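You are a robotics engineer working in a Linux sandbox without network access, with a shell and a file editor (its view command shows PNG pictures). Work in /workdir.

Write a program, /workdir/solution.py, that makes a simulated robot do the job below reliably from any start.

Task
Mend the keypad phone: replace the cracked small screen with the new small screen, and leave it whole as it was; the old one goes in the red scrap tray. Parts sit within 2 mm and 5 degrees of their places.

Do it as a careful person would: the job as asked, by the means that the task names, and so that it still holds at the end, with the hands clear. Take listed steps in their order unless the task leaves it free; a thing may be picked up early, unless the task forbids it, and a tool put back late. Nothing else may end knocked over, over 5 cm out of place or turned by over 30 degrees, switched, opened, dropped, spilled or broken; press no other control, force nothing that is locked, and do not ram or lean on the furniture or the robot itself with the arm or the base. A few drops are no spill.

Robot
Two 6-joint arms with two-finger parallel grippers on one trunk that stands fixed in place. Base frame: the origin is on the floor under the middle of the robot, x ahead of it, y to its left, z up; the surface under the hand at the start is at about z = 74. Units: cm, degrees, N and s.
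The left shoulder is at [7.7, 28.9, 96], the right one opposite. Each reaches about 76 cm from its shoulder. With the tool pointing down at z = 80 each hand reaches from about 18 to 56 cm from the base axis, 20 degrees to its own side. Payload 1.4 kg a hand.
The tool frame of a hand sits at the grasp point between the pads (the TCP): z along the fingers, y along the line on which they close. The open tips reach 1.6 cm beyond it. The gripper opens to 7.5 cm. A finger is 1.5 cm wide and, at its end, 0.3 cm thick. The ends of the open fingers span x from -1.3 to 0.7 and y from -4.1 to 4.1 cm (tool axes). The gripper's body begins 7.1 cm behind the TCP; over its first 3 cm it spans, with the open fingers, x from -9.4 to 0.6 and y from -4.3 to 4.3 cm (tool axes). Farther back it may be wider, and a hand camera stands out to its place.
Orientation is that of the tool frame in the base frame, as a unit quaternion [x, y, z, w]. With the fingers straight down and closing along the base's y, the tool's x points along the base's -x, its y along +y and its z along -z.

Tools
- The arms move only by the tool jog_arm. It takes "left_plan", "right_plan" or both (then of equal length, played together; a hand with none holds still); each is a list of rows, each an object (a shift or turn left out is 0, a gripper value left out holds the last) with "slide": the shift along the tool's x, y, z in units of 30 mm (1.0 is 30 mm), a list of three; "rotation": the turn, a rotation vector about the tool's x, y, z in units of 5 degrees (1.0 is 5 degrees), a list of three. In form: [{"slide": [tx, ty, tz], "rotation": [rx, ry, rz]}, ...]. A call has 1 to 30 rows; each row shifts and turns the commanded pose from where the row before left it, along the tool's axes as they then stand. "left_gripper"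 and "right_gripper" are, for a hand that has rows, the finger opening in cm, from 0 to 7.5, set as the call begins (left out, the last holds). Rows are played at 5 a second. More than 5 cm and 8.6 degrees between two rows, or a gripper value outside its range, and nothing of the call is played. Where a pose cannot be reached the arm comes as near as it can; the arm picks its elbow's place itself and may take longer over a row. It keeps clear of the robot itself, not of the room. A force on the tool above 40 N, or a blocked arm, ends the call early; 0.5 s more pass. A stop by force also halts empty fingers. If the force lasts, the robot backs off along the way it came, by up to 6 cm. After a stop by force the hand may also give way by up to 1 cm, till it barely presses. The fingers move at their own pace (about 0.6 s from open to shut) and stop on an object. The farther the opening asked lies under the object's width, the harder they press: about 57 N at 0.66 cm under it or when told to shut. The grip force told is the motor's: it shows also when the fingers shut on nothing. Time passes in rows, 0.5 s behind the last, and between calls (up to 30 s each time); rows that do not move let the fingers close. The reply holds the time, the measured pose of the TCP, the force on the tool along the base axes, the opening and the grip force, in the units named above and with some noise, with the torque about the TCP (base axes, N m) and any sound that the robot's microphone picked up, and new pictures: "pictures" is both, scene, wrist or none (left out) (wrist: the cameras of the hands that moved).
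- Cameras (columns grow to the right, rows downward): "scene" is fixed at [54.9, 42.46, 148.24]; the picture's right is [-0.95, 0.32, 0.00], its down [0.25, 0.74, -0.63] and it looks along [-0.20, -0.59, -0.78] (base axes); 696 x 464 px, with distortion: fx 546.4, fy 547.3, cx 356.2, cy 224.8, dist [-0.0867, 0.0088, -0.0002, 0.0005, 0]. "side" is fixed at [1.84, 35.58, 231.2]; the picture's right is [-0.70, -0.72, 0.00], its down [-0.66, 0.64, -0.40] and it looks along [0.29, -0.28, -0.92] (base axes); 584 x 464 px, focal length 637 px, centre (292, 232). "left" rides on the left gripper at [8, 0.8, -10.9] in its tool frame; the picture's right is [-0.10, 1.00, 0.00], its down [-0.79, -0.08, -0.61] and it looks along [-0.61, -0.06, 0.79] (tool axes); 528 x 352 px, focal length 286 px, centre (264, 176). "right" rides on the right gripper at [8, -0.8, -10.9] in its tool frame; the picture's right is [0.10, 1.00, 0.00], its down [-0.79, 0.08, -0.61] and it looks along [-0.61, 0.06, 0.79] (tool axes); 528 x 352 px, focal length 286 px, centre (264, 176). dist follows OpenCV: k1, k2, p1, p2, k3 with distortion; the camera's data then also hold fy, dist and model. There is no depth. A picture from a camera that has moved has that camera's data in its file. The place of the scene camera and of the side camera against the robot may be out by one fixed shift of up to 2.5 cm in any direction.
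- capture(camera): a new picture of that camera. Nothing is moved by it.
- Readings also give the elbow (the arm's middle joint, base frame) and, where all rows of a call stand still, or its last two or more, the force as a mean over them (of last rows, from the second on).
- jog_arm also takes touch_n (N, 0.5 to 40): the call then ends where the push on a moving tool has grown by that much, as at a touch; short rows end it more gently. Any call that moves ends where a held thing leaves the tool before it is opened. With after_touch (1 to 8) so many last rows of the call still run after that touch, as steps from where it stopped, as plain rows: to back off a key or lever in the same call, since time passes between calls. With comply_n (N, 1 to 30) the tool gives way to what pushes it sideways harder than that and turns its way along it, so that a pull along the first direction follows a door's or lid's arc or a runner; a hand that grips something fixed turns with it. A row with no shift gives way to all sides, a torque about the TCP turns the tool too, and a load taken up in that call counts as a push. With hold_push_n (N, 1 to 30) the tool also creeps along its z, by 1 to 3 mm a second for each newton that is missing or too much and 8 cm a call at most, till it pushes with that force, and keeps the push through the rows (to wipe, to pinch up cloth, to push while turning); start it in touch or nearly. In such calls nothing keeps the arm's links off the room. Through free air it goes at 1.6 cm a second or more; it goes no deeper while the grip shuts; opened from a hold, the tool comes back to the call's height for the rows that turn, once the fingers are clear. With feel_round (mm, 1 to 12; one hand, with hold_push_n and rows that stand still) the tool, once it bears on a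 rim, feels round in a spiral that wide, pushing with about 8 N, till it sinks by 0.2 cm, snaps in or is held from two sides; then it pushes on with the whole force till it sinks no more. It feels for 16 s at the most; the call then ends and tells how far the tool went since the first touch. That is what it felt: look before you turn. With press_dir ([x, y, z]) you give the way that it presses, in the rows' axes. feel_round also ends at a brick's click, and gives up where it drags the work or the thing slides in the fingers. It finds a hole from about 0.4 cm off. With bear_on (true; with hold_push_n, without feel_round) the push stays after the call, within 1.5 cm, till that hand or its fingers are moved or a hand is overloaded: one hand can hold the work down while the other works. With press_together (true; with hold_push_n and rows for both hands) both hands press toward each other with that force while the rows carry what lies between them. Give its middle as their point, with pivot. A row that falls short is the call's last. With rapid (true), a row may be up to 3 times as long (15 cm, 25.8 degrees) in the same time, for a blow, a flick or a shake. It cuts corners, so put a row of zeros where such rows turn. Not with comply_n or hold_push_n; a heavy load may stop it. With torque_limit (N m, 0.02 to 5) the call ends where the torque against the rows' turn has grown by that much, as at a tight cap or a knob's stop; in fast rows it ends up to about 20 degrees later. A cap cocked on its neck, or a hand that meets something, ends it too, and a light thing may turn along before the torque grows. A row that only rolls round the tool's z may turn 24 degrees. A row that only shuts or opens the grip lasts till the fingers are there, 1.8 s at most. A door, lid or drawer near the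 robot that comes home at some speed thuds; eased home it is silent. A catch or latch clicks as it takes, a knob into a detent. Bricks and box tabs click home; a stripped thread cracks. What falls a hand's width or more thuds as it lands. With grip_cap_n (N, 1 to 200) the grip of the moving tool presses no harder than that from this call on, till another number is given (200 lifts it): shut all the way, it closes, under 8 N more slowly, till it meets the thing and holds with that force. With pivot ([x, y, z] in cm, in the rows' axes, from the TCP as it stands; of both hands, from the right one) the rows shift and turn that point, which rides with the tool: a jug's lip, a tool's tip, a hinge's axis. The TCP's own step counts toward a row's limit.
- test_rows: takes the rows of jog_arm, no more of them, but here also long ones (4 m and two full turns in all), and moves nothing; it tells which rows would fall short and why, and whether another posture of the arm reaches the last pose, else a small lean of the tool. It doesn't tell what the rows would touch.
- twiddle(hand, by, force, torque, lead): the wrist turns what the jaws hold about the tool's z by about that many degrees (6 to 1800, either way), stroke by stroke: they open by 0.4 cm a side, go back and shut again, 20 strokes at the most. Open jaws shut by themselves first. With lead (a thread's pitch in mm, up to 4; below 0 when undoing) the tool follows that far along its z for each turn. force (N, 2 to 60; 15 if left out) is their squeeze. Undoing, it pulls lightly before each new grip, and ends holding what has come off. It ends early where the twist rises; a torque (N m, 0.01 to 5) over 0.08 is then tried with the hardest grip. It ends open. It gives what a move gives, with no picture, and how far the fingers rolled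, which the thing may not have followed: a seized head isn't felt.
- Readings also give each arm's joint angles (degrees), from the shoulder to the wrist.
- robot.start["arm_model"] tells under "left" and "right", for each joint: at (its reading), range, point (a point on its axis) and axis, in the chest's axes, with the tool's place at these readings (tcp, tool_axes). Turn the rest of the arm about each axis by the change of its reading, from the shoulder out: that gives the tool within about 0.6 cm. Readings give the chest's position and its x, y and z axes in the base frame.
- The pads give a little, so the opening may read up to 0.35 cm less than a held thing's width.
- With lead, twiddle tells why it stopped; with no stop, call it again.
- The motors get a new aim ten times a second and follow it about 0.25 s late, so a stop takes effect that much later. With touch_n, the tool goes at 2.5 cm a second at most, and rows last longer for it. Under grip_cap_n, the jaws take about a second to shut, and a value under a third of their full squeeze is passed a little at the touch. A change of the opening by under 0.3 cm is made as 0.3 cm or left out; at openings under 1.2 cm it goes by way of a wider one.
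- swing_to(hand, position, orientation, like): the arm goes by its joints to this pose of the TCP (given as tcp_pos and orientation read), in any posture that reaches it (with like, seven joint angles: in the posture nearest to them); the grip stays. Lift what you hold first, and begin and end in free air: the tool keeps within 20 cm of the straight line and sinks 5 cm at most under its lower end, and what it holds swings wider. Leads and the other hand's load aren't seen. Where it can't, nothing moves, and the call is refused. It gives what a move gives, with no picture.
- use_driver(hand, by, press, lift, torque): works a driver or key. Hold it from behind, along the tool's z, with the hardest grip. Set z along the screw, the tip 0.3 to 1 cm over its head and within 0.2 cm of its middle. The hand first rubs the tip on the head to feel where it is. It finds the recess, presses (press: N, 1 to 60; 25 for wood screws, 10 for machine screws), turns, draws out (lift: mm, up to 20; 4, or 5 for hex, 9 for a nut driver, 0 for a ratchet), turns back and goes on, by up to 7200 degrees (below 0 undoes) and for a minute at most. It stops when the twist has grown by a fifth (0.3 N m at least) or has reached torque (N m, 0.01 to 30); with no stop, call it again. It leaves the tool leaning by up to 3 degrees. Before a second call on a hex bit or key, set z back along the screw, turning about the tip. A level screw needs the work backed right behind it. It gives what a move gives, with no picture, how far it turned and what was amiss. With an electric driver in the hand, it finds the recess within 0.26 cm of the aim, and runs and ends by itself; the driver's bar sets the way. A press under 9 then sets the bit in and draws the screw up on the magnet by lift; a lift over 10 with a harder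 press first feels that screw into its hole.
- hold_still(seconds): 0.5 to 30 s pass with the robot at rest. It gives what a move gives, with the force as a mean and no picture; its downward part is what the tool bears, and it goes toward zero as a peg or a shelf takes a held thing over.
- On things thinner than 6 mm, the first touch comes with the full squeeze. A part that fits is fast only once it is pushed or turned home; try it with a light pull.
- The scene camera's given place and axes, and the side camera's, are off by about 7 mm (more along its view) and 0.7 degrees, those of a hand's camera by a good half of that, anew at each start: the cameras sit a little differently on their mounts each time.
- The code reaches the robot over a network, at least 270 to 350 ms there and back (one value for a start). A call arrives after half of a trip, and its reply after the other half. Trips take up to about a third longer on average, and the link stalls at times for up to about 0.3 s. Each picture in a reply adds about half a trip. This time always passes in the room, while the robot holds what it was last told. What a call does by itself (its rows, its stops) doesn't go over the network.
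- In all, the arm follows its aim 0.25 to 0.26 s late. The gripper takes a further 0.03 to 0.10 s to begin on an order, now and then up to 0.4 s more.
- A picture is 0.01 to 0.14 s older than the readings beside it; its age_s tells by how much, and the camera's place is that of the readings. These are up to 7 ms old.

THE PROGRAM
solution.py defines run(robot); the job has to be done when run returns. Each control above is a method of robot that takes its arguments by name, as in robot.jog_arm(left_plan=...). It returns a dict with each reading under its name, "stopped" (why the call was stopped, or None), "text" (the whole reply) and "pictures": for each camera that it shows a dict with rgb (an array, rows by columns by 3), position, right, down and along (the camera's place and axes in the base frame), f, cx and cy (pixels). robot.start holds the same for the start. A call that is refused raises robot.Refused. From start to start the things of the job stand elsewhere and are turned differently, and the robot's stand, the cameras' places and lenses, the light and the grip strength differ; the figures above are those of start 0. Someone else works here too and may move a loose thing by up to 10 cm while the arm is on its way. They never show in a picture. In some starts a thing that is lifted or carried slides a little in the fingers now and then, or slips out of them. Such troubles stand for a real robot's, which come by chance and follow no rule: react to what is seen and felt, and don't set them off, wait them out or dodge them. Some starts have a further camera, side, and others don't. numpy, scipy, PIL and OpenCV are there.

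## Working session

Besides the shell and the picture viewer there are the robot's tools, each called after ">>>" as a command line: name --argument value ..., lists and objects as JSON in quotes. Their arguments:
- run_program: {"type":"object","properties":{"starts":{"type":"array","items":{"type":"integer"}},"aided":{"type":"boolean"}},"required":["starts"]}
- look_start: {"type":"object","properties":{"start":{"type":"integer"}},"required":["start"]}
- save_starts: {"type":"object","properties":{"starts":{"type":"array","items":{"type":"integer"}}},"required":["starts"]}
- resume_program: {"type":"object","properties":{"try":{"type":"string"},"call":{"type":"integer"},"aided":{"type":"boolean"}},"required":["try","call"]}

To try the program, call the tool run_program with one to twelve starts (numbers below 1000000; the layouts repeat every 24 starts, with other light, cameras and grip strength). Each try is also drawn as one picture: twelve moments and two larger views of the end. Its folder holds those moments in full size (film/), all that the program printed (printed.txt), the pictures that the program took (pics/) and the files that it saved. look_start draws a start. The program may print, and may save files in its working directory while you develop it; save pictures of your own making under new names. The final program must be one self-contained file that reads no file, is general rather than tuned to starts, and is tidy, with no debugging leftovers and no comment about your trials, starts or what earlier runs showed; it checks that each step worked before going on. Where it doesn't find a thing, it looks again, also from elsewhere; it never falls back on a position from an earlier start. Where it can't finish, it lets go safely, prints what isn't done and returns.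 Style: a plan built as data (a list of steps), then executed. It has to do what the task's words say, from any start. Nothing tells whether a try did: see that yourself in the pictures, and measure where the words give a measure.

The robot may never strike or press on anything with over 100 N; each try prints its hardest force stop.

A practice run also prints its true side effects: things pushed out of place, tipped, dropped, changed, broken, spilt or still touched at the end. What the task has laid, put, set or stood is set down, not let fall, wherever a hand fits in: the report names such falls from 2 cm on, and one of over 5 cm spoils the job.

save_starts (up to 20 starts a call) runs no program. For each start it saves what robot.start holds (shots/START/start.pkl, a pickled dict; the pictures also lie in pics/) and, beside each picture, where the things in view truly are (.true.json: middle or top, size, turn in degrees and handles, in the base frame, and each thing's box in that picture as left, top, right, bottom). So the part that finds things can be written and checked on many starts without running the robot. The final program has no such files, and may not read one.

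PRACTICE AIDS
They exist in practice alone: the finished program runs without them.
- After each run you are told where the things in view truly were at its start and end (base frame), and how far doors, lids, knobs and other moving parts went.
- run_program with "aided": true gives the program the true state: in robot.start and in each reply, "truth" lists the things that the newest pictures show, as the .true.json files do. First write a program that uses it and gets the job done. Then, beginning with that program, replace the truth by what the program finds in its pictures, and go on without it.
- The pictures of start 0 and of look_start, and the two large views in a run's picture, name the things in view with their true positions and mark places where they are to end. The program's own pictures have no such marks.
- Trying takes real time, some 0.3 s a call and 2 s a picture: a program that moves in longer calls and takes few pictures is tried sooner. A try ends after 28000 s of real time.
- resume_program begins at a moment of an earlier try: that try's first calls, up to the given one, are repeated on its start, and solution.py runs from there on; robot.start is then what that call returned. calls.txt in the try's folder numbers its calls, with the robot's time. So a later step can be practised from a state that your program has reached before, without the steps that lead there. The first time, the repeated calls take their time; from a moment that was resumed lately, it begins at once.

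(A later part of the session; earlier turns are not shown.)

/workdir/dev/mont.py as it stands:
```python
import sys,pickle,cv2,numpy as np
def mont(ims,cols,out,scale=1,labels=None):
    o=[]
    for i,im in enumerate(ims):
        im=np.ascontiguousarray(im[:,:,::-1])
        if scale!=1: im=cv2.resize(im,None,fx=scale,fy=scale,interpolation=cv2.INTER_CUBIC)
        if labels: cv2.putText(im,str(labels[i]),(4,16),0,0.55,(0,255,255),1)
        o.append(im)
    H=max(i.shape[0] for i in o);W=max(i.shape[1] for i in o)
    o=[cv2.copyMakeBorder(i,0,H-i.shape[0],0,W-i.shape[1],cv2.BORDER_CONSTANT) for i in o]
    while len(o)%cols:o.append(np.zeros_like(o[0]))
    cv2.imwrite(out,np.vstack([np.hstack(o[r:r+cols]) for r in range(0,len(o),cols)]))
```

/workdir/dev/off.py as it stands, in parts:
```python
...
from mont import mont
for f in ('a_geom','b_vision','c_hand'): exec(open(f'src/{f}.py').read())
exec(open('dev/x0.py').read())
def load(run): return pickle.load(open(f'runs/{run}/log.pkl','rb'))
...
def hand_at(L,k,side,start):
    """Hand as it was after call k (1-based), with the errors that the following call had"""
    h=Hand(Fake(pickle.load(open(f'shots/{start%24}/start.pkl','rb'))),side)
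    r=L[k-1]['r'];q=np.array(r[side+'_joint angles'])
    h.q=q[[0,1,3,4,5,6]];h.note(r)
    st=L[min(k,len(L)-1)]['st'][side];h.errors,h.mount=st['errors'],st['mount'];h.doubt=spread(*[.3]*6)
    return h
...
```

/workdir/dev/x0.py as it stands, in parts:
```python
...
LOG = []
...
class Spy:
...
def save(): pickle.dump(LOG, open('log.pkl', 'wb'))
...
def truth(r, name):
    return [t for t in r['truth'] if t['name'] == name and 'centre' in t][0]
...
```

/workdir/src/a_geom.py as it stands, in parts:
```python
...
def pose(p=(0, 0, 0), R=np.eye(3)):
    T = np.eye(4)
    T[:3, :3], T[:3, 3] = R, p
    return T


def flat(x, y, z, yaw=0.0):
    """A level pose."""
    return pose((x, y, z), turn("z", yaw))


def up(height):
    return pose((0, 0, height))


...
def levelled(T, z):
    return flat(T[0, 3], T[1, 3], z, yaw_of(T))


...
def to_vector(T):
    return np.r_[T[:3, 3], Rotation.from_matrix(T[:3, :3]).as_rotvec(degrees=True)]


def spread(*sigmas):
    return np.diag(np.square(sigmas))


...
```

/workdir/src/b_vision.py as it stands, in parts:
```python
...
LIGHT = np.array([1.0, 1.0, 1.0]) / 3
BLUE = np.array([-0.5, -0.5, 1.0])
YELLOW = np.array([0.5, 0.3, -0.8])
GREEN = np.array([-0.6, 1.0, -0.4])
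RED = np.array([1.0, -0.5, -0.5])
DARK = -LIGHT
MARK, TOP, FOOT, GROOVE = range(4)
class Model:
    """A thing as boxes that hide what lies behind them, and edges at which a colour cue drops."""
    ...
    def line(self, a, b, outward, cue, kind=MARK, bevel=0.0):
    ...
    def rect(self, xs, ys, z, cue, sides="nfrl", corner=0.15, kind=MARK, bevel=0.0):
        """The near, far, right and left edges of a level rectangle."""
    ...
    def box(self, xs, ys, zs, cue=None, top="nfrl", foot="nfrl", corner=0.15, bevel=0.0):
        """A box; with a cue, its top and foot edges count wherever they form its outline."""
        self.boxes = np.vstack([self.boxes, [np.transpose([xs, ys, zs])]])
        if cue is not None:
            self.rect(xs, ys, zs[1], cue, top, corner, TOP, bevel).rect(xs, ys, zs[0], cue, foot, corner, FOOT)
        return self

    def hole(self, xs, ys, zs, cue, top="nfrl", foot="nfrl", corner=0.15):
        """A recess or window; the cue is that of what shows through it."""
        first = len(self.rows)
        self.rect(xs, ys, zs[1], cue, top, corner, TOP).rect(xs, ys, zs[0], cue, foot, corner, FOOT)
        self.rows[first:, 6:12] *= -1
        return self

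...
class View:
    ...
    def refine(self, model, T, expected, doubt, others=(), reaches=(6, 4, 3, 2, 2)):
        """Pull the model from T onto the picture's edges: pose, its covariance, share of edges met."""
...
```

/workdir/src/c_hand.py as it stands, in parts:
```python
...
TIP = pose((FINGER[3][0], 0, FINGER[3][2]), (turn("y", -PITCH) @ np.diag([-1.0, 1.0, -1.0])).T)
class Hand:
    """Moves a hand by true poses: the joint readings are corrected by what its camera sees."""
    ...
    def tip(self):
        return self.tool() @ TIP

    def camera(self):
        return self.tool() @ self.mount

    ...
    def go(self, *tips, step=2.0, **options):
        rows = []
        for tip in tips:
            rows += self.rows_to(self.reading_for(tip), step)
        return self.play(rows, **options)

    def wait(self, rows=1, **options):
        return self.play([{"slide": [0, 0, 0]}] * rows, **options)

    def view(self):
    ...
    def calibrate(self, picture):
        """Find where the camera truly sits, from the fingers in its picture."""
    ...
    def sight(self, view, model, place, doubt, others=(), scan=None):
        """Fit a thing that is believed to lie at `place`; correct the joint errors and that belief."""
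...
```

View /workdir/pics/a.png

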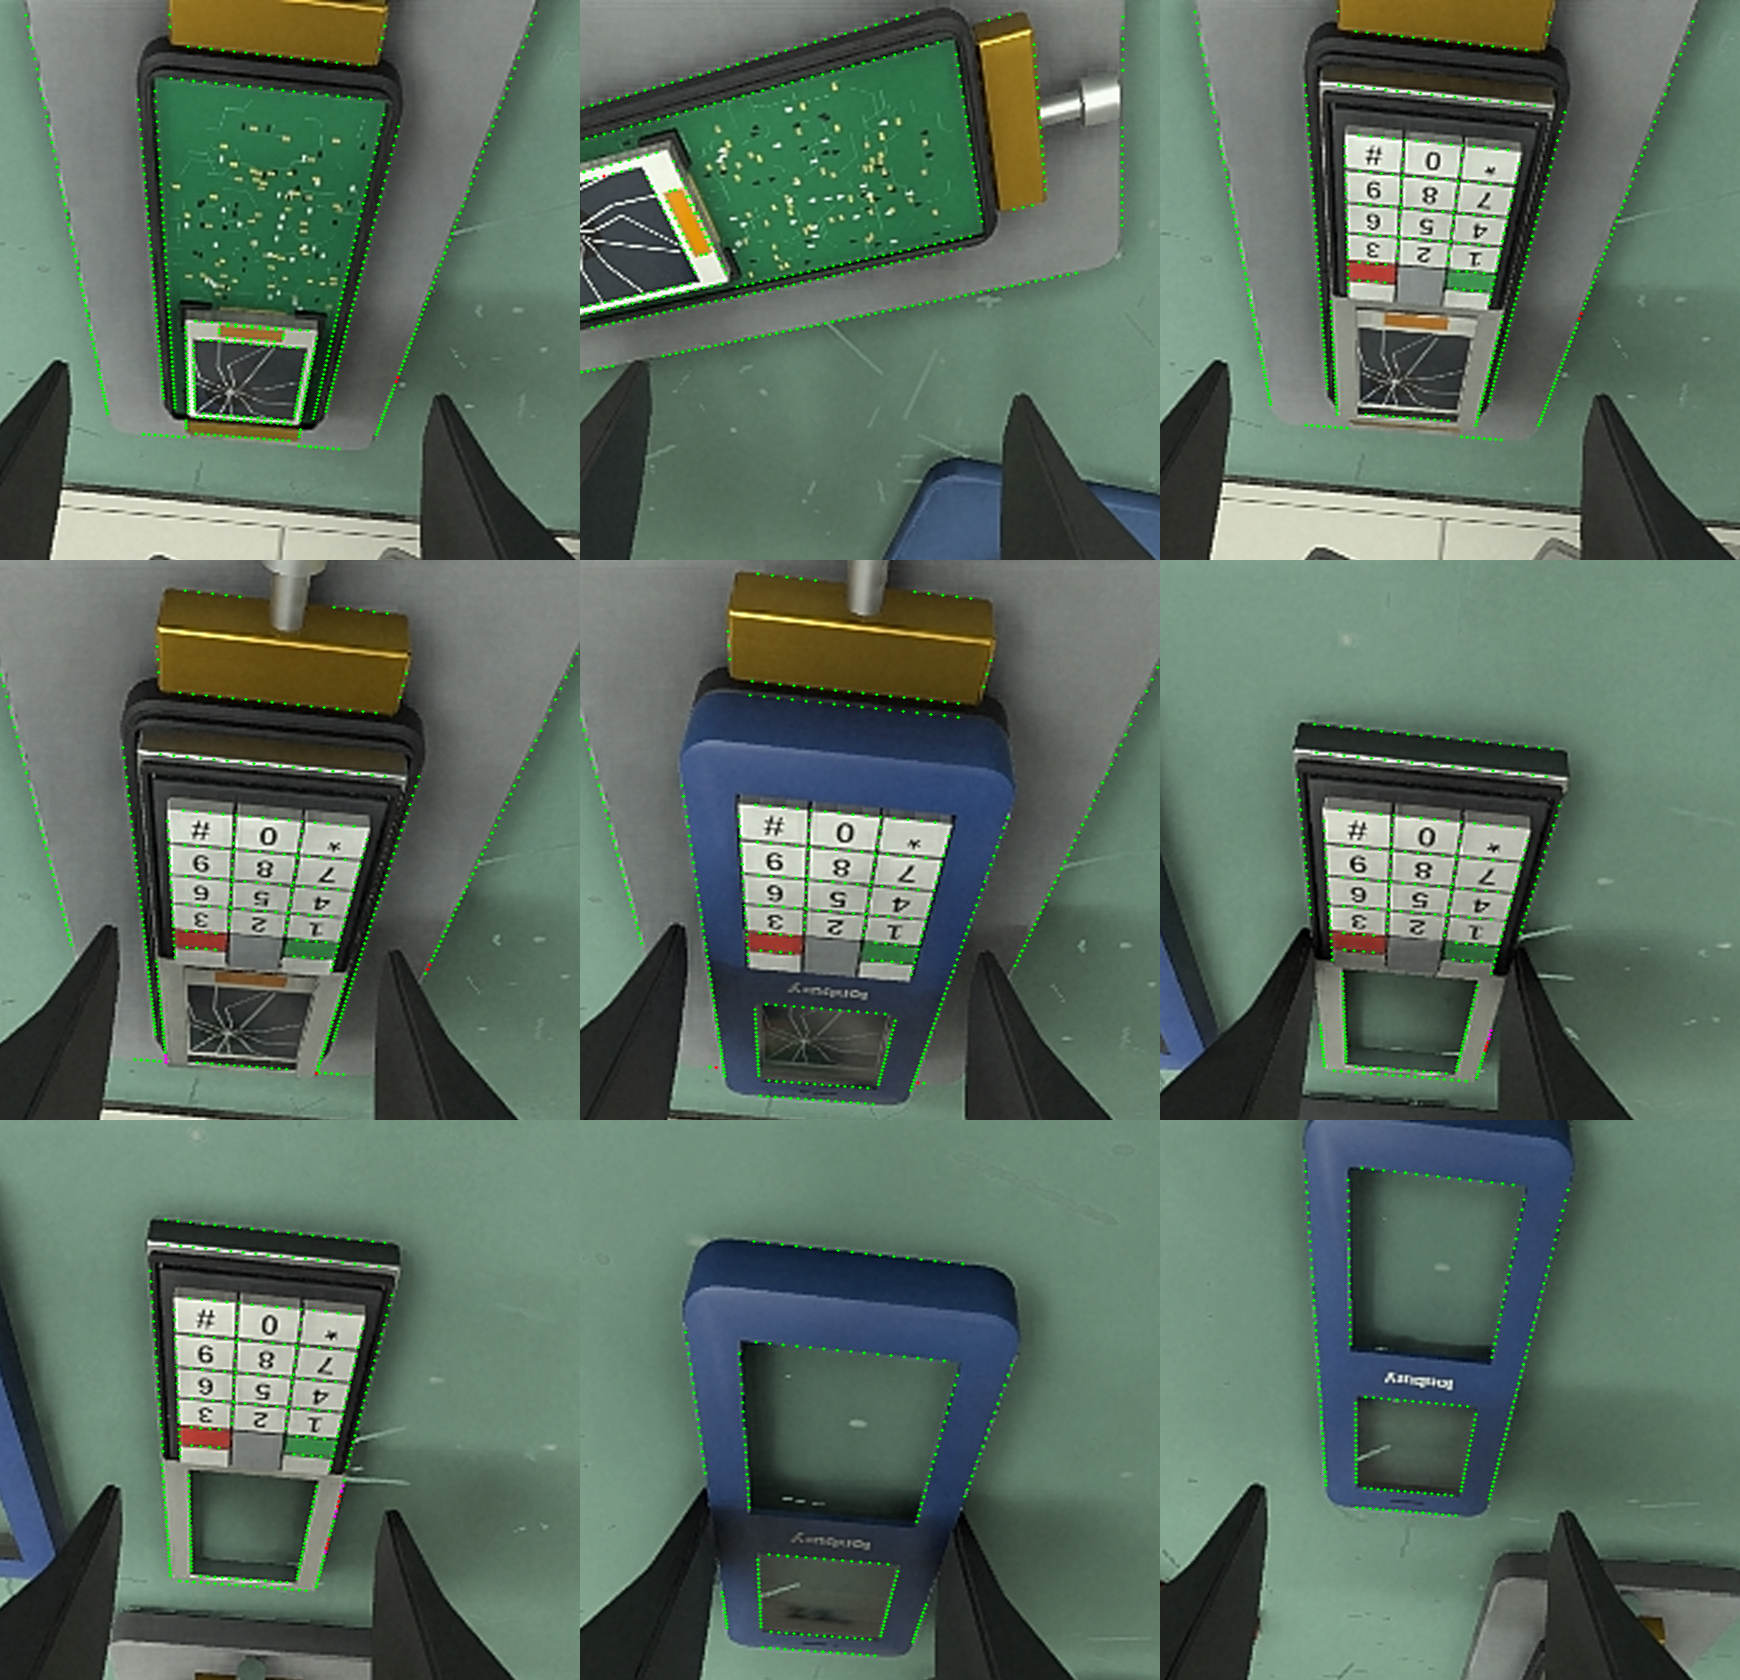

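```bash
cd /workdir && cat > src/d_models.py <<'EOF'
# ---------------------------------------------------------------- what the things look like
# Each model has its origin under its middle and its x axis toward the phone's screen end.


def span(half):
    return -half, half


def clamp_model():
    """The clamp with the phone's body and board in it."""
    model = Model().box(span(8.5), span(4.5), (0, 1.31), -GREEN, foot="", corner=1.0)
    for xs in (-6.69, -5.7), (5.7, 6.69):
        model.box(xs, span(1.78), (1.31, 2.27), YELLOW, corner=0.2)
    model.box((-8.5, -6.7), span(0.5), (1.3, 2.2))
    model.box(span(5.6), span(2.4), (1.8, 2.4), DARK, top="rl", foot="", corner=0.8)
    return model.hole(span(5.27), span(2.06), (2.51, 2.57), GREEN, foot="nrl", corner=0.2)


def screen_model():
    model = Model(pitch=0.12).box(span(2.05), span(1.6), (0, 0.48)).rect(span(2.07), span(1.6), 0.48, LIGHT)
    return model.rect((-1.4, 1.86), span(1.42), 0.48, DARK).rect((-2.0, -1.56), span(0.78), 0.48, YELLOW, corner=0.1)


def keypad_model(model=None, x=0.0, z=0.0):
    model, top = model or Model(), z + 0.54
    model.box((x - 2.3, x + 2.3), span(1.8), (z, z + 0.2)).box((x - 2.07, x + 2.07), span(1.56), (z, top))
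    model.rect((x - 2.06, x + 2.06), span(1.56), top, LIGHT, "nrl")
    for side, cue in (1, GREEN), (-1, RED):
        model.line((x - 1.95, side * 0.527, top), (x + 0.85, side * 0.527, top), (0, 1, 0), DARK, GROOVE)
        model.rect((x + 0.935, x + 1.47), sorted((side * 0.53, side * 1.56)), top, cue, "nf")
    for row in -1.337, -0.585, 0.167:
        model.line((x + row, -1.4, top), (x + row, 1.4, top), (1, 0, 0), DARK, GROOVE)
    return model


def carrier_model():
    model = Model().box(span(5.25), span(2.05), (0, 0.57)).hole((0.3, 4.92), span(1.46), (0.57, 0.57), DARK, "frl", "frl")
    model.rect((0, 5.27), span(2.045), 0.57, -GREEN, "frl", kind=TOP).rect((-5.05, -0.15), span(1.98), 0.73, DARK, "rl")
    return model.line((-5.19, -1.8, 0.57), (-5.19, 1.8, 0.57), (1, 0, 0), LIGHT, GROOVE)


def cover_model():
    model = Model().box(span(5.6), span(2.395), (0, 1.1), BLUE, corner=0.8, bevel=0.16)
    return model.rect((0.885, 4.52), span(1.503), 1.1, -BLUE).rect((-4.755, -0.48), span(1.612), 1.1, -BLUE, "nrl")
EOF
sed -i "s/for f in ('a_geom','b_vision','c_hand')/for f in ('a_geom','b_vision','c_hand','d_models')/" dev/off.py
cat > dev/t8.py <<'EOF'
exec(open('dev/off.py').read())
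L=load('007_start0');W=flat(51,-6,74);S=clamp_model()
for name,m,seat,ks,occ in (('screen',screen_model(),flat(2.6,0,2.5),range(40,47),[]),('carrier',keypad_model(carrier_model(),-2.6,.6),up(2.5),(17,18,19,20,23,24,25,26,27,28,29,30,31,32,33,34),[]),('keypad',keypad_model(),flat(-2.6,0,3.1),(17,18,23,24,27,30),[(carrier_model(),up(2.5))]),('cover',cover_model(),up(2.45),(2,3,4,5,6,7,8,9),[])):
    for k in ks:
        h=hand_at(L,k,'right',0);v=h.view();T=inv(h.camera())@W
        P=T@seat@up({32:.3,33:.7,34:1.35}.get(k,0))
        P,Cp,sp=v.refine(m,P,P,spread(.2,.2,.2,.3,.3,1))
        T,Ct,st=v.refine(S,T,T,spread(.2,.2,.2,.3,.3,1),[(m,P)]+[(a,T@b) for a,b in occ])
        print(name,k,'%.2f %.2f'%(sp,st),to_vector(inv(T@seat)@P),np.sqrt(np.diag(Cp))[:3]*10,np.sqrt(np.diag(Ct))[:3]*10)
EOF
python dev/t8.py
```

```text
screen 40 1.00 1.00 [-0.02  0.    0.    0.   -0.12  0.01] [0.55 0.07 0.42] [0.15 0.05 0.13]
screen 41 1.00 1.00 [-0.01 -0.01  0.   -0.28  0.03 -0.01] [0.56 0.07 0.51] [0.14 0.06 0.16]
screen 42 0.97 0.99 [-0.03 -0.02  0.03 -0.1   0.01 -0.03] [0.52 0.26 0.58] [0.18 0.17 0.31]
screen 43 1.00 1.00 [-0.02 -0.01  0.02 -0.11  0.11  0.04] [0.24 0.22 0.42] [0.06 0.12 0.18]
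screen 44 1.00 1.00 [ 0.01 -0.02 -0.   -0.26  0.01 -0.17] [0.65 0.29 0.53] [0.26 0.21 0.32]
screen 45 1.00 0.98 [-0.    0.01  0.02 -0.32  0.08 -0.12] [0.45 0.32 0.46] [0.19 0.25 0.31]
screen 46 1.00 0.99 [-0.03 -0.01  0.01 -0.27 -0.12 -0.03] [0.33 0.05 0.33] [0.34 0.05 0.15]
carrier 17 0.71 0.93 [ 0.05 -0.02 -0.05 -0.22 -0.17 -0.25] [0.29 0.1  0.29] [0.17 0.05 0.15]
carrier 18 0.71 0.98 [ 0.04 -0.03 -0.07 -0.31 -0.15 -0.19] [0.34 0.1  0.4 ] [0.16 0.06 0.17]
carrier 19 0.74 0.99 [-0.01 -0.04  0.02 -0.08  0.12 -0.26] [0.23 0.18 0.37] [0.22 0.25 0.41]
carrier 20 0.72 1.00 [-0.01 -0.01  0.01 -0.03 -0.05  0.05] [0.09 0.17 0.29] [0.08 0.17 0.2 ]
carrier 23 0.62 1.00 [-0.   -0.03 -0.02 -0.3  -0.28 -0.46] [0.23 0.08 0.3 ] [0.35 0.06 0.16]
carrier 24 0.76 0.92 [ 0.04 -0.02 -0.02 -0.29 -0.3  -0.31] [0.3  0.09 0.25] [0.15 0.06 0.13]
carrier 25 0.77 0.92 [ 0.05 -0.   -0.03 -0.07 -0.34  0.04] [0.28 0.09 0.24] [0.16 0.05 0.13]
carrier 26 0.77 0.92 [ 0.05 -0.01 -0.03 -0.06 -0.33 -0.06] [0.29 0.09 0.24] [0.16 0.05 0.13]
carrier 27 0.75 0.92 [ 0.05  0.   -0.04 -0.03 -0.16  0.02] [0.29 0.08 0.21] [0.13 0.05 0.11]
carrier 28 0.74 0.92 [ 0.04  0.01 -0.02  0.06 -0.16  0.09] [0.29 0.08 0.21] [0.13 0.06 0.11]
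carrier 29 0.77 0.92 [ 0.04  0.01 -0.03  0.03 -0.2   0.15] [0.29 0.07 0.2 ] [0.13 0.06 0.11]
carrier 30 0.81 0.91 [ 0.05 -0.01 -0.    0.2  -0.2   0.07] [0.28 0.07 0.21] [0.14 0.06 0.12]
carrier 31 0.81 0.91 [ 0.04 -0.01 -0.    0.19 -0.22  0.08] [0.28 0.07 0.2 ] [0.14 0.06 0.12]
carrier 32 0.85 0.99 [-0.07 -0.05  0.17  0.07 -0.04  0.04] [0.28 0.07 0.2 ] [0.15 0.06 0.13]
carrier 33 0.89 1.00 [-0.1  -0.04  0.6   0.05 -0.08  0.11] [0.27 0.06 0.2 ] [0.16 0.06 0.14]
carrier 34 0.96 1.00 [-0.14 -0.04  1.24  0.05  0.06  0.12] [0.24 0.05 0.17] [0.18 0.06 0.16]
keypad 17 1.00 0.93 [ 0.01 -0.   -0.02 -0.13 -0.06 -0.01] [0.39 0.07 0.44] [0.17 0.05 0.15]
keypad 18 1.00 0.94 [-0.01 -0.01 -0.   -0.28  0.08 -0.03] [0.44 0.08 0.6 ] [0.16 0.06 0.17]
keypad 23 1.00 1.00 [-0.01 -0.01 -0.03 -0.2  -0.08 -0.12] [0.28 0.07 0.45] [0.35 0.06 0.16]
keypad 24 1.00 0.92 [ 0.01 -0.   -0.01 -0.17 -0.09 -0.04] [0.39 0.07 0.38] [0.15 0.06 0.13]
keypad 27 1.00 0.92 [ 0.01 -0.   -0.01 -0.05 -0.04 -0.02] [0.38 0.06 0.32] [0.13 0.06 0.11]
keypad 30 1.00 0.91 [ 0.03 -0.02  0.01  0.13 -0.1   0.04] [0.36 0.06 0.3 ] [0.14 0.06 0.12]
cover 2 0.93 1.00 [ 0.05  0.   -0.05 -0.06 -0.03  0.  ] [0.31 0.07 0.32] [0.21 0.07 0.23]
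cover 3 1.00 0.98 [ 0.01 -0.   -0.    0.01  0.01  0.02] [0.18 0.05 0.17] [0.2  0.08 0.18]
cover 4 1.00 1.00 [ 0.02 -0.01 -0.01 -0.03  0.04 -0.01] [0.18 0.05 0.16] [0.18 0.08 0.16]
cover 5 1.00 1.00 [ 0.   -0.   -0.01 -0.01  0.07 -0.02] [0.17 0.05 0.13] [0.15 0.09 0.15]
cover 6 1.00 1.00 [-0.   -0.   -0.    0.02  0.1   0.04] [0.18 0.05 0.13] [0.14 0.09 0.15]
cover 7 1.00 1.00 [ 0.   -0.   -0.01 -0.01  0.06  0.02] [0.17 0.05 0.13] [0.15 0.09 0.15]
cover 8 1.00 0.98 [-0.    0.    0.    0.    0.02  0.05] [0.17 0.05 0.13] [0.15 0.09 0.16]
cover 9 1.00 0.99 [ 0.   -0.    0.01 -0.03 -0.07  0.  ] [0.18 0.06 0.14] [0.16 0.07 0.14]
```

```bash
cd /workdir && cat > dev/x3.py <<'EOF'
class Part:
    def __init__(s, name, model, seat, grip, width, opening):
        s.name, s.model, s.seat, s.grip, s.width, s.opening = name, model, seat, grip, width, opening
        s.place = None; s.held = None
FIX = spread(*[1e-3] * 6)
SITE = clamp_model()
def see_held(h, v, p):
    E = inv(h.mount) @ TIP @ p.held
    T, _, s = v.refine(p.model, E, E, spread(.1, .05, .1, .3, 2, .3))
    p.held = inv(TIP) @ h.mount @ T
    return s
def see_site(h, v, W, parts, scan=None):
    cam = inv(h.camera())
    others = [(p.model, cam @ (h.tip() @ p.held if p.held is not None else p.place)) for p in parts]
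    return h.sight(v, SITE, W, FIX, others, scan=scan)[1]
def tr(h, name):
    return [(t['centre'], t['yaw'], t['tilt']) for t in h.reply.get('truth', []) if 'centre' in t and t['name'].startswith(name)]
def pick(h, W, p, parts, seated):
    aim = np.zeros(3)
    for lift in (2.5, 1.2, 0, 0, 0, 0):
        goal = p.place @ p.grip @ up(lift)
        v = h.go(pose(aim) @ goal, look=True, grip=p.opening, step=1.5 if lift > 2 else .5)
        aim = aim + .7 * (goal - h.tip())[:3, 3] * (lift < 2)
        if seated:
            s0 = see_site(h, v, W, parts, (8,))
            P, s = h.sight(v, p.model, p.place, spread(.05, .05, .02, .1, .1, .5))
        else:
            s0 = 0
            P, s = h.sight(v, p.model, p.place, spread(1, 1, .01, .05, .05, 3) if lift > 2 else spread(.05, .05, .01, .05, .05, .3), scan=(30, (-4, 0, 4), (.95, 1, 1.05)) if lift > 2 else (6,))
        p.place = P
        e = to_vector(inv(p.place @ p.grip @ up(lift)) @ h.tip())
        print('#%d' % len(LOG), 'pick', p.name, lift, '%.2f %.2f' % (s0, s), e, 'F', h.force)
        if lift == 0 and abs(e[2]) < .07 and abs(e[1]) < .15: break
    v = h.wait(7, grip=0, grip_cap_n=30, look=True)
    p.held = inv(h.tip()) @ p.place
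    s = see_held(h, v, p)
    print('#%d' % len(LOG), 'grip %.2f' % s, to_vector(p.held @ p.grip), h.width, h.reply[h.side + '_grasp_force'])
    v = h.go(up(2.2) @ p.place @ p.grip, step=.4, look=True)
    s = see_held(h, v, p)
    print('#%d' % len(LOG), 'lift %.2f' % s, to_vector(p.held @ p.grip), h.width, 'F', h.force, tr(h, p.name))
def park(h, p, spot):
    top = (h.tip() @ p.held)[2, 3]
    h.go(levelled(spot, top) @ inv(p.held), spot @ up(1) @ inv(p.held))
    v = h.go(spot @ up(-.5) @ inv(p.held), step=.2, touch_n=4, look=True)
    see_held(h, v, p)
    p.place = h.tip() @ p.held
    print('#%d' % len(LOG), 'parked', to_vector(inv(spot) @ p.place), tr(h, p.name))
    p.place = levelled(p.place, spot[2, 3]); p.held = None
    h.wait(3, grip=p.opening)
    h.go(up(4.5) @ p.place @ p.grip)
def seat(h, W, p, parts, lifts):
    aim = np.zeros(3); S = W @ p.seat
    top = (h.tip() @ p.held)[2, 3]
    h.go(levelled(h.tip() @ p.held, S[2, 3] + lifts[0]) @ inv(p.held))
    def step(lift, tag, **kw):
        nonlocal aim
        goal = S @ up(lift) @ inv(p.held)
        v = h.go(pose(aim) @ goal, look=True, **kw)
        d = (goal - h.tip())[:3, 3]
        s = see_held(h, v, p); s0 = see_site(h, v, W, parts, (8,))
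        e = to_vector(inv(S) @ h.tip() @ p.held)
        print('#%d' % len(LOG), tag, p.name, lift, '%.2f %.2f' % (s0, s), e, 'held', to_vector(p.held @ p.grip)[[0, 2, 4]], 'F', h.force, 'rd-cmd', (h.read - h.command)[:3, 3], tr(h, p.name))
        return d, e
    for k, lift in enumerate(lifts):
        d, e = step(lift, 'hover', step=1.5 if k == 0 else .3)
        if k: aim = aim + .7 * d
    for i in range(5):
        if np.abs(e[:2]).max() < .04: break
        d, e = step(lifts[-1], 'hover', step=.3); aim = aim + .7 * d
    for lift in (0, -.2, -.4, -.6):
        d, e = step(lift, 'down', step=.1)
    h.go(pose(aim) @ S @ up(-.1) @ inv(p.held))
    p.place = h.tip() @ p.held; p.held = None
    h.wait(3, grip=p.opening)
    v = h.go(S @ p.grip @ up(2), look=True)
    s0 = see_site(h, v, W, parts, (8,))
    p.place, s = h.sight(v, p.model, p.place, spread(.2, .2, .2, 2, 2, 2))
    print('#%d' % len(LOG), 'left', '%.2f %.2f' % (s0, s), to_vector(inv(S) @ p.place), tr(h, p.name))
def run(robot):
    robot = Spy(robot)
    h, o = Hand(robot, 'right'), Hand(robot, 'left'); robot.hands = dict(right=h, left=o)
    try:
        print(h.calibrate(robot.start['pictures']['right']), to_vector(inv(h.stated_mount) @ h.mount))
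        o.go(flat(30, 28, 95))
        c = truth(robot.start, 'phone clamp')['centre']; W = flat(c[0], c[1], 74)
        cov = Part('blue phon', cover_model(), up(2.45), flat(-.4, 0, .35), 4.8, 6)
        car = Part('steel car', keypad_model(carrier_model(), -2.6, .6), up(2.5), flat(-.8, 0, .32), 4.1, 5.4)
        old = Part('cracked s', screen_model(), flat(2.6, 0, 2.5), flat(-.4, 0, .24), 3.2, 4.2)
        parts = [cov, car, old]
        for p in parts: p.place = W @ p.seat
        v = h.go(W @ flat(-2, 0, 9), look=True)
        print(see_site(h, v, W, parts, (40, (-4, 0, 4), (.93, 1, 1.07))), h.errors)
        pick(h, W, cov, parts, True)
        h.go(W @ flat(-0.4, -7, 5)); park(h, cov, W @ flat(-17, -7, 0))
        pick(h, W, car, parts, True); park(h, car, W @ flat(-17, 0, 0))
        pick(h, W, old, parts, True)
        robot.tag = 'C'
        for off in (flat(-3, 0, 6), flat(-3, 2, 5, 30), flat(0, -1, 5, -20), flat(0, 0, 5)):
            v = h.go(W @ off, look=True); see_held(h, v, old); print(see_site(h, v, W, parts, (10,)), to_vector(old.held @ old.grip))
        robot.tag = ''
        seat(h, W, old, parts, (2, 1, .4))
        pick(h, W, car, parts, False); h.go(levelled(h.tip(), 79.5))
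        seat(h, W, car, parts, (2, 1, .4))
        pick(h, W, cov, parts, False); h.go(levelled(h.tip(), 79.5)); h.go(W @ flat(-.4, -7, 5))
        seat(h, W, cov, parts, (2.2, 1.4, 1, .5))
    finally:
        save()
EOF
cat src/a_geom.py src/b_vision.py src/c_hand.py src/d_models.py dev/x0.py dev/x3.py > solution.py
```

```text
(no output)
```

>>> run_program --starts '[0]' --aided true

```text
start 0: the program ran to its end; ended at 176 s after 91 calls; force stops 0; side effects: none; picture: runs/008_start0/film.png
truly, at the start (base frame, cm): new small screen middle [45.9, 14.4, 75.3], turned -119.0 degrees; steel carrier middle [51.0, -6.0, 76.9], turned -90.0 degrees; keypad middle [48.4, -6.0, 77.4], turned -90.0 degrees; keypad phone body middle [51.0, -6.0, 76.3], turned -90.0 degrees; blue phone cover middle [51.0, -6.0, 77.0], turned -90.0 degrees; cracked small screen middle [53.6, -6.0, 76.8], turned -90.0 degrees; red scrap tray top [51.7, -27.1, 74.4], turned -114.0 degrees; blue parts tray middle [45.9, 14.4, 74.5], turned -119.0 degrees; red scrap tray middle [51.7, -27.1, 74.5], turned -114.0 degrees; phone clamp middle [51.0, -6.0, 75.2], turned -90.0 degrees
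truly, at the end (base frame, cm): new small screen middle [45.9, 14.4, 75.3], turned -119.0 degrees; steel carrier middle [51.0, -6.0, 76.9], turned -90.0 degrees; keypad middle [48.4, -6.0, 77.4], turned -90.0 degrees; keypad phone body middle [51.0, -6.0, 76.3], turned -90.0 degrees; blue phone cover middle [51.0, -6.0, 77.2], turned -90.0 degrees; cracked small screen middle [53.6, -6.0, 76.8], turned -90.0 degrees; red scrap tray top [51.7, -27.1, 74.4], turned -114.0 degrees; phone clamp middle [51.0, -6.0, 75.2], turned -90.0 degrees; blue parts tray middle [45.9, 14.4, 74.5], turned -119.0 degrees; red scrap tray middle [51.7, -27.1, 74.5], turned -114.0 degrees; keypad phone leaflet middle [75.8, -4.4, 87.3], turned -93.0 degrees
0 [ 0.   -0.07 -0.48  0.2   0.21  0.01] F [ 2.1  0.5 -1.7]
#69 pick blue phon 1.2 0.00 1.00 [ 0.05  0.   -0.23  0.4  -0.09  0.01] F [ 0.1 -0.4  0. ]
#70 pick blue phon 0 0.00 1.00 [ 0.   -0.03 -0.11  0.32 -0.17  0.  ] F [-1.  -0.2  0.3]
#71 pick blue phon 0 0.00 1.00 [ 0.09 -0.03 -0.08  0.21 -0.02 -0.05] F [ 0.5  0.2 -0.7]
#72 pick blue phon 0 0.00 1.00 [ 0.03 -0.01 -0.1   0.06 -0.01  0.02] F [ 1.2 -0.7 -0.2]
#73 pick blue phon 0 0.00 1.00 [-0.01 -0.03 -0.08  0.05  0.11  0.03] F [-0.1  0.8 -0.5]
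#74 grip 1.00 [ 0.    0.01  0.05 -0.08 -0.08 -0.07] 4.72 27.1
#75 lift 1.00 [-0.    0.01  0.05 -0.08 -0.05 -0.08] 4.69 F [-0.2  0.2 -0.5] [([33.8, -13.4, 76.2], -90.0, 0)]
#79 hover blue phon 2.2 0.99 0.98 [ 0.04  0.06  2.03  0.07 -0.19  0.23] held [-0.01  0.06  0.02] F [-2.4 -1.6  0.1] rd-cmd [ 0.09  0.04 -0.26] [([51.1, -5.9, 79.1], -90.0, 0)]
#80 hover blue phon 1.4 0.88 1.00 [-0.01  0.04  1.19  0.   -0.01  0.19] held [-0.03  0.06 -0.02] F [-0.2 -0.9 -0.1] rd-cmd [ 0.02 -0.02 -0.27] [([51.0, -6.0, 78.2], -90.0, 0)]
#81 hover blue phon 1 0.89 1.00 [ 0.04  0.05  0.92  0.01 -0.06  0.19] held [-0.02  0.06  0.04] F [-0.6 -0.4  1.1] rd-cmd [ 0.02  0.02 -0.27] [([51.1, -5.9, 77.9], -90.0, 0)]
#82 hover blue phon 0.5 0.98 1.00 [ 0.11 -0.05  0.44  0.1  -0.02  0.1 ] held [-0.02  0.05  0.05] F [1.8 0.9 0. ] rd-cmd [ 0.14 -0.02 -0.27] [([51.1, -6.1, 77.5], -90.0, 0)]
#83 hover blue phon 0.5 0.98 1.00 [ 0.1  -0.06  0.43  0.06  0.02  0.12] held [-0.01  0.05  0.07] F [ 0.  -1.   0.2] rd-cmd [ 0.23 -0.07 -0.31] [([51.1, -6.1, 77.5], -90.0, 0)]
#84 hover blue phon 0.5 0.98 0.99 [-0.01 -0.02  0.34  0.14  0.14  0.2 ] held [-0.01  0.05  0.06] F [ 0.6  1.  -0.8] rd-cmd [ 0.17 -0.04 -0.43] [([51.0, -6.0, 77.4], -90.0, 0)]
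#85 down blue phon 0 1.00 1.00 [0.03 0.01 0.16 0.16 0.08 0.19] held [-0.01  0.04  0.03] F [-2.1 -1.4  1.7] rd-cmd [ 0.2  -0.04 -0.27] [([51.0, -6.0, 77.2], -90.0, 0)]
#86 down blue phon -0.2 0.99 1.00 [0.04 0.01 0.13 0.19 0.05 0.17] held [-0.    0.04  0.04] F [-0.4  0.   3.8] rd-cmd [ 0.2  -0.04 -0.08] [([51.0, -6.0, 77.2], -90.0, 0)]
#87 down blue phon -0.4 0.99 1.00 [ 0.06  0.01  0.1   0.17 -0.11  0.1 ] held [-0.    0.04  0.05] F [-0.2  1.2  8.5] rd-cmd [0.18 0.01 0.04] [([51.1, -6.0, 77.1], -90.0, 0)]
#88 down blue phon -0.6 0.99 1.00 [ 0.06  0.01  0.1   0.19 -0.1   0.13] held [-0.    0.04  0.08] F [-0.6  1.  10.3] rd-cmd [ 0.23 -0.07  0.25] [([51.0, -6.0, 77.1], -90.0, 0)]
#91 left 0.99 1.00 [-0.02  0.    0.13  0.03 -0.06  0.35] [([51.0, -6.0, 77.2], -90.0, 0)]
```

```bash
cd /workdir && grep -v "^ *#.*stopped in row" runs/008_start0/printed.txt | cut -c1-230 | sed -n 1,78p
```

```text
0.9827586206896551 [ 0.63 -0.44 -0.19 -0.02 -0.02 -0.1 ]
0.5934426229508196 [-1.05  1.9  -2.46  3.56 -1.33 -1.69]
#3 pick blue phon 2.5 0.98 1.00 [-0.11 -0.08  0.09  0.34  0.74  0.26] F [-2.7 -1.7 -0.7]
#4 pick blue phon 1.2 0.97 1.00 [-0.14 -0.07  0.05  0.25  0.4  -0.05] F [ 0.3  0.4 -0.1]
#5 pick blue phon 0 0.98 1.00 [ 0.05  0.01 -0.04  0.28  0.1  -0.08] F [ 0.  -0.4  0.8]
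#6 grip 1.00 [-0.18  0.    0.1  -0.09 -0.1   0.17] 4.72 26.5
   #7 ['heard: pop']
#7 lift 1.00 [-0.19  0.    0.1  -0.07 -0.05  0.17] 4.72 F [-0.4 -0.1 -1. ] [([50.7, -6.1, 79.0], -90.0, 0)]
#10 parked [-0.04  0.06  0.04 -0.15  0.2   0.17] [([33.7, -13.5, 74.5], -90.0, 0)]
#13 pick steel car 2.5 0.89 0.67 [-0.05 -0.09  0.06  0.08 -0.2  -0.1 ] F [-2.6 -2.   0.5]
#14 pick steel car 1.2 0.92 0.75 [-0.09 -0.16  0.17 -0.05  0.09 -0.14] F [-2.  -1.4 -0.3]
#15 pick steel car 0 0.91 0.74 [-0.06 -0.14  0.09 -0.1   0.09 -0.27] F [-0.3  0.4  0.8]
#16 pick steel car 0 0.91 0.75 [-0.01 -0.11 -0.07 -0.21  0.14 -0.23] F [-1.6 -1.9 -0.2]
#17 pick steel car 0 0.92 0.73 [ 0.22  0.02 -0.09 -0.05 -0.01 -0.17] F [-3.3 -1.   0. ]
#18 pick steel car 0 0.90 0.74 [-0.17 -0.2  -0.19 -0.46  0.47 -0.19] F [ 1.8  1.6 -0.6]
#19 grip 0.75 [ 0.18  0.02  0.14 -0.01 -0.41  0.12] 4.34 27.8
#20 lift 0.91 [ 0.19 -0.01  0.    0.19 -1.57  0.14] 3.99 F [ 0.8  0.2 -0.5] [([51.0, -6.0, 78.8], -90.0, 1)]
#22 parked [-0.16 -0.15  0.08 -0.01  0.04 -0.1 ] [([33.6, -6.7, 74.4], -90.0, 0)]
#25 pick cracked s 2.5 1.00 1.00 [ 0.17  0.5   0.11  0.36 -0.27 -0.07] F [-4.1 -3.2  0.1]
#26 pick cracked s 1.2 0.99 1.00 [-0.05  0.17 -0.04  0.12  0.11 -0.08] F [-2.9 -2.4  0.2]
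#27 pick cracked s 0 1.00 1.00 [-0.13  0.01  0.09  0.16  0.16 -0.19] F [-0.6 -0.6  0.9]
#28 pick cracked s 0 1.00 1.00 [-0.13  0.01  0.08  0.21  0.37 -0.11] F [-2.9  0.   3.3]
#29 pick cracked s 0 1.00 1.00 [-0.13  0.01  0.08  0.27  0.61 -0.06] F [-4.7  0.6  4.5]
#30 pick cracked s 0 1.00 1.00 [-0.12  0.01  0.08  0.16  0.8  -0.05] F [-5.6 -1.6  5.4]
#31 grip 1.00 [-0.11  0.01  0.01 -0.4  -0.39 -0.08] 3.08 28.0
#32 lift 0.87 [-0.13  0.01  0.03 -0.34 -0.71 -0.1 ] 3.08 F [1.4 1.2 0. ] [([53.6, -6.1, 78.5], -90.0, 0)]
1.0 [-0.12  0.01  0.05 -0.31 -1.89 -0.15]
0.9917695473251029 [-0.13  0.01  0.02 -0.28 -0.6  -0.14]
0.9881422924901185 [-0.13  0.01  0.02 -0.22 -0.68 -0.15]
1.0 [-0.13  0.01  0.03 -0.14 -0.86 -0.17]
#38 hover cracked s 2 1.00 0.86 [ 0.14  0.35  2.06  0.18 -0.31 -0.11] held [-0.14  0.03 -0.69] F [-2.7 -1.8  0.9] rd-cmd [ 0.07  0.19 -0.1 ] [([53.8, -5.7, 78.8], -90.0, 0)]
#39 hover cracked s 1 1.00 0.85 [ 0.01  0.06  0.92 -0.03  0.06 -0.13] held [-0.14  0.03 -0.63] F [-1.  -1.   0.2] rd-cmd [ 0.04  0.06 -0.05] [([53.7, -5.9, 77.7], -90.0, 1)]
#40 hover cracked s 0.4 1.00 1.00 [-0.04  0.    0.36  0.01  0.2  -0.17] held [-0.14  0.03 -0.46] F [2.1 0.5 0. ] rd-cmd [-0.05  0.11 -0.12] [([53.6, -6.0, 77.1], -90.0, 1)]
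#41 down cracked s 0 1.00 1.00 [-0.01 -0.    0.13  0.15 -0.11 -0.11] held [-0.14  0.02 -0.65] F [0.3 1.7 5. ] rd-cmd [-0.01  0.03  0.05] [([53.7, -6.0, 76.9], -90.0, 0)]
#42 down cracked s -0.2 1.00 1.00 [-0.   -0.01  0.11  0.18  0.03 -0.06] held [-0.14  0.02 -0.59] F [0.  1.  4.3] rd-cmd [-0.04  0.05  0.19] [([53.7, -6.0, 76.9], -90.0, 0)]
#43 down cracked s -0.4 1.00 1.00 [-0.01 -0.01  0.    0.21 -0.53 -0.01] held [-0.14  0.02 -1.14] F [-0.1  0.9  6.2] rd-cmd [-0.05  0.03  0.26] [([53.6, -6.0, 76.8], -90.0, 0)]
#44 down cracked s -0.6 1.00 1.00 [-0.02 -0.01  0.01  0.1   0.15  0.01] held [-0.13  0.03 -0.99] F [-3.5 -0.9  5.7] rd-cmd [-0.07  0.08  0.43] [([53.6, -6.0, 76.8], -90.0, 0)]
#47 left 1.00 0.99 [-0.06  0.    0.01  0.09 -0.28  0.05] [([53.6, -6.0, 76.8], -90.0, 0)]
#48 pick steel car 2.5 0.00 0.96 [ 0.15 -0.45 -0.38 -0.43  0.51  0.07] F [ 1.1  1.2 -0.3]
#49 pick steel car 1.2 0.00 0.97 [ 0.13 -0.03 -0.05  0.15 -0.09  0.07] F [ 0.2 -0.8  0.4]
#50 pick steel car 0 0.00 0.97 [ 0.06  0.03  0.11  0.19 -0.09  0.06] F [0.4 0.3 1.3]
#51 pick steel car 0 0.00 0.98 [-0.1  -0.1  -0.01  0.04  0.08  0.05] F [-0.2 -0.1 -0.7]
#52 grip 0.99 [ 0.05  0.01 -0.03 -0.16 -0.05 -0.02] 3.99 26.1
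#53 lift 0.91 [ 0.04  0.   -0.03 -0.16  0.05 -0.06] 3.99 F [-0.8 -1.9 -0.7] [([33.7, -6.6, 76.2], -90.0, 0)]
#56 hover steel car 2 1.00 0.85 [ 0.13  0.27  2.03  0.22 -0.46  0.11] held [ 0.04 -0.03  0.01] F [-3.1 -2.4 -0.7] rd-cmd [ 0.19  0.04 -0.18] [([51.1, -5.7, 78.9], -90.0, 0)]
#57 hover steel car 1 1.00 0.95 [ 0.23 -0.09  0.9   0.21  0.07 -0.04] held [ 0.04 -0.03 -0.01] F [-0.7 -0.8  0.2] rd-cmd [ 0.22 -0.05 -0.13] [([51.2, -6.1, 77.8], -90.0, 0)]
#58 hover steel car 0.4 0.98 0.90 [-0.01 -0.23  0.27  0.07  0.12 -0.03] held [ 0.07 -0.05 -0.06] F [-2.  -2.2 -0.4] rd-cmd [ 0.07 -0.15 -0.21] [([51.0, -6.2, 77.2], -90.0, 0)]
#59 hover steel car 0.4 1.00 0.90 [ 0.12 -0.13  0.34  0.2  -0.08 -0.05] held [ 0.06 -0.04 -0.06] F [-1.  -1.3  0.5] rd-cmd [ 0.18 -0.14 -0.2 ] [([51.1, -6.1, 77.2], -90.0, 0)]
#60 hover steel car 0.4 0.96 0.89 [-0.01  0.03  0.24  0.22  0.03  0.07] held [ 0.07 -0.05 -0.09] F [ 0.9  0.3 -0.3] rd-cmd [ 0.14 -0.11 -0.31] [([51.0, -6.0, 77.2], -90.0, 0)]
#61 down steel car 0 0.99 0.84 [-0.03  0.04  0.09  0.26 -0.1   0.06] held [ 0.07 -0.05 -0.13] F [2.2 0.3 3.2] rd-cmd [ 0.14 -0.13 -0.19] [([50.9, -6.0, 77.0], -90.0, 0)]
#62 down steel car -0.2 0.93 0.85 [-0.02  0.03  0.07  0.29 -0.13  0.03] held [ 0.07 -0.05 -0.11] F [-0.9 -1.   3. ] rd-cmd [ 0.11 -0.14 -0.06] [([51.0, -6.0, 77.0], -90.0, 0)]
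#63 down steel car -0.4 0.91 0.82 [ 0.01  0.02  0.03  0.12  0.27 -0.  ] held [ 0.08 -0.06  0.19] F [-2.4 -1.2  1.5] rd-cmd [ 0.11 -0.03  0.13] [([51.0, -6.0, 77.0], -90.0, 1)]
#64 down steel car -0.6 0.91 0.79 [ 0.01  0.02 -0.02  0.25 -0.23  0.08] held [ 0.08 -0.05  0.01] F [0.6 0.  8.6] rd-cmd [ 0.11 -0.07  0.23] [([51.0, -6.0, 76.9], -90.0, 0)]
#67 left 0.98 0.77 [ 0.03  0.04 -0.   -0.21 -0.45 -0.07] [([51.0, -6.0, 76.9], -90.0, 0)]
#68 pick blue phon 2.5 0.00 1.00 [ 0.   -0.07 -0.48  0.2   0.21  0.01] F [ 2.1  0.5 -1.7]
#69 pick blue phon 1.2 0.00 1.00 [ 0.05  0.   -0.23  0.4  -0.09  0.01] F [ 0.1 -0.4  0. ]
#70 pick blue phon 0 0.00 1.00 [ 0.   -0.03 -0.11  0.32 -0.17  0.  ] F [-1.  -0.2  0.3]
#71 pick blue phon 0 0.00 1.00 [ 0.09 -0.03 -0.08  0.21 -0.02 -0.05] F [ 0.5  0.2 -0.7]
#72 pick blue phon 0 0.00 1.00 [ 0.03 -0.01 -0.1   0.06 -0.01  0.02] F [ 1.2 -0.7 -0.2]
#73 pick blue phon 0 0.00 1.00 [-0.01 -0.03 -0.08  0.05  0.11  0.03] F [-0.1  0.8 -0.5]
#74 grip 1.00 [ 0.    0.01  0.05 -0.08 -0.08 -0.07] 4.72 27.1
#75 lift 1.00 [-0.    0.01  0.05 -0.08 -0.05 -0.08] 4.69 F [-0.2  0.2 -0.5] [([33.8, -13.4, 76.2], -90.0, 0)]
#79 hover blue phon 2.2 0.99 0.98 [ 0.04  0.06  2.03  0.07 -0.19  0.23] held [-0.01  0.06  0.02] F [-2.4 -1.6  0.1] rd-cmd [ 0.09  0.04 -0.26] [([51.1, -5.9, 79.1], -90.0, 0)]
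#80 hover blue phon 1.4 0.88 1.00 [-0.01  0.04  1.19  0.   -0.01  0.19] held [-0.03  0.06 -0.02] F [-0.2 -0.9 -0.1] rd-cmd [ 0.02 -0.02 -0.27] [([51.0, -6.0, 78.2], -90.0, 0)]
#81 hover blue phon 1 0.89 1.00 [ 0.04  0.05  0.92  0.01 -0.06  0.19] held [-0.02  0.06  0.04] F [-0.6 -0.4  1.1] rd-cmd [ 0.02  0.02 -0.27] [([51.1, -5.9, 77.9], -90.0, 0)]
#82 hover blue phon 0.5 0.98 1.00 [ 0.11 -0.05  0.44  0.1  -0.02  0.1 ] held [-0.02  0.05  0.05] F [1.8 0.9 0. ] rd-cmd [ 0.14 -0.02 -0.27] [([51.1, -6.1, 77.5], -90.0, 0)]
#83 hover blue phon 0.5 0.98 1.00 [ 0.1  -0.06  0.43  0.06  0.02  0.12] held [-0.01  0.05  0.07] F [ 0.  -1.   0.2] rd-cmd [ 0.23 -0.07 -0.31] [([51.1, -6.1, 77.5], -90.0, 0)]
#84 hover blue phon 0.5 0.98 0.99 [-0.01 -0.02  0.34  0.14  0.14  0.2 ] held [-0.01  0.05  0.06] F [ 0.6  1.  -0.8] rd-cmd [ 0.17 -0.04 -0.43] [([51.0, -6.0, 77.4], -90.0, 0)]
#85 down blue phon 0 1.00 1.00 [0.03 0.01 0.16 0.16 0.08 0.19] held [-0.01  0.04  0.03] F [-2.1 -1.4  1.7] rd-cmd [ 0.2  -0.04 -0.27] [([51.0, -6.0, 77.2], -90.0, 0)]
#86 down blue phon -0.2 0.99 1.00 [0.04 0.01 0.13 0.19 0.05 0.17] held [-0.    0.04  0.04] F [-0.4  0.   3.8] rd-cmd [ 0.2  -0.04 -0.08] [([51.0, -6.0, 77.2], -90.0, 0)]
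#87 down blue phon -0.4 0.99 1.00 [ 0.06  0.01  0.1   0.17 -0.11  0.1 ] held [-0.    0.04  0.05] F [-0.2  1.2  8.5] rd-cmd [0.18 0.01 0.04] [([51.1, -6.0, 77.1], -90.0, 0)]
#88 down blue phon -0.6 0.99 1.00 [ 0.06  0.01  0.1   0.19 -0.1   0.13] held [-0.    0.04  0.08] F [-0.6  1.  10.3] rd-cmd [ 0.23 -0.07  0.25] [([51.0, -6.0, 77.1], -90.0, 0)]
#91 left 0.99 1.00 [-0.02  0.    0.13  0.03 -0.06  0.35] [([51.0, -6.0, 77.2], -90.0, 0)]
```

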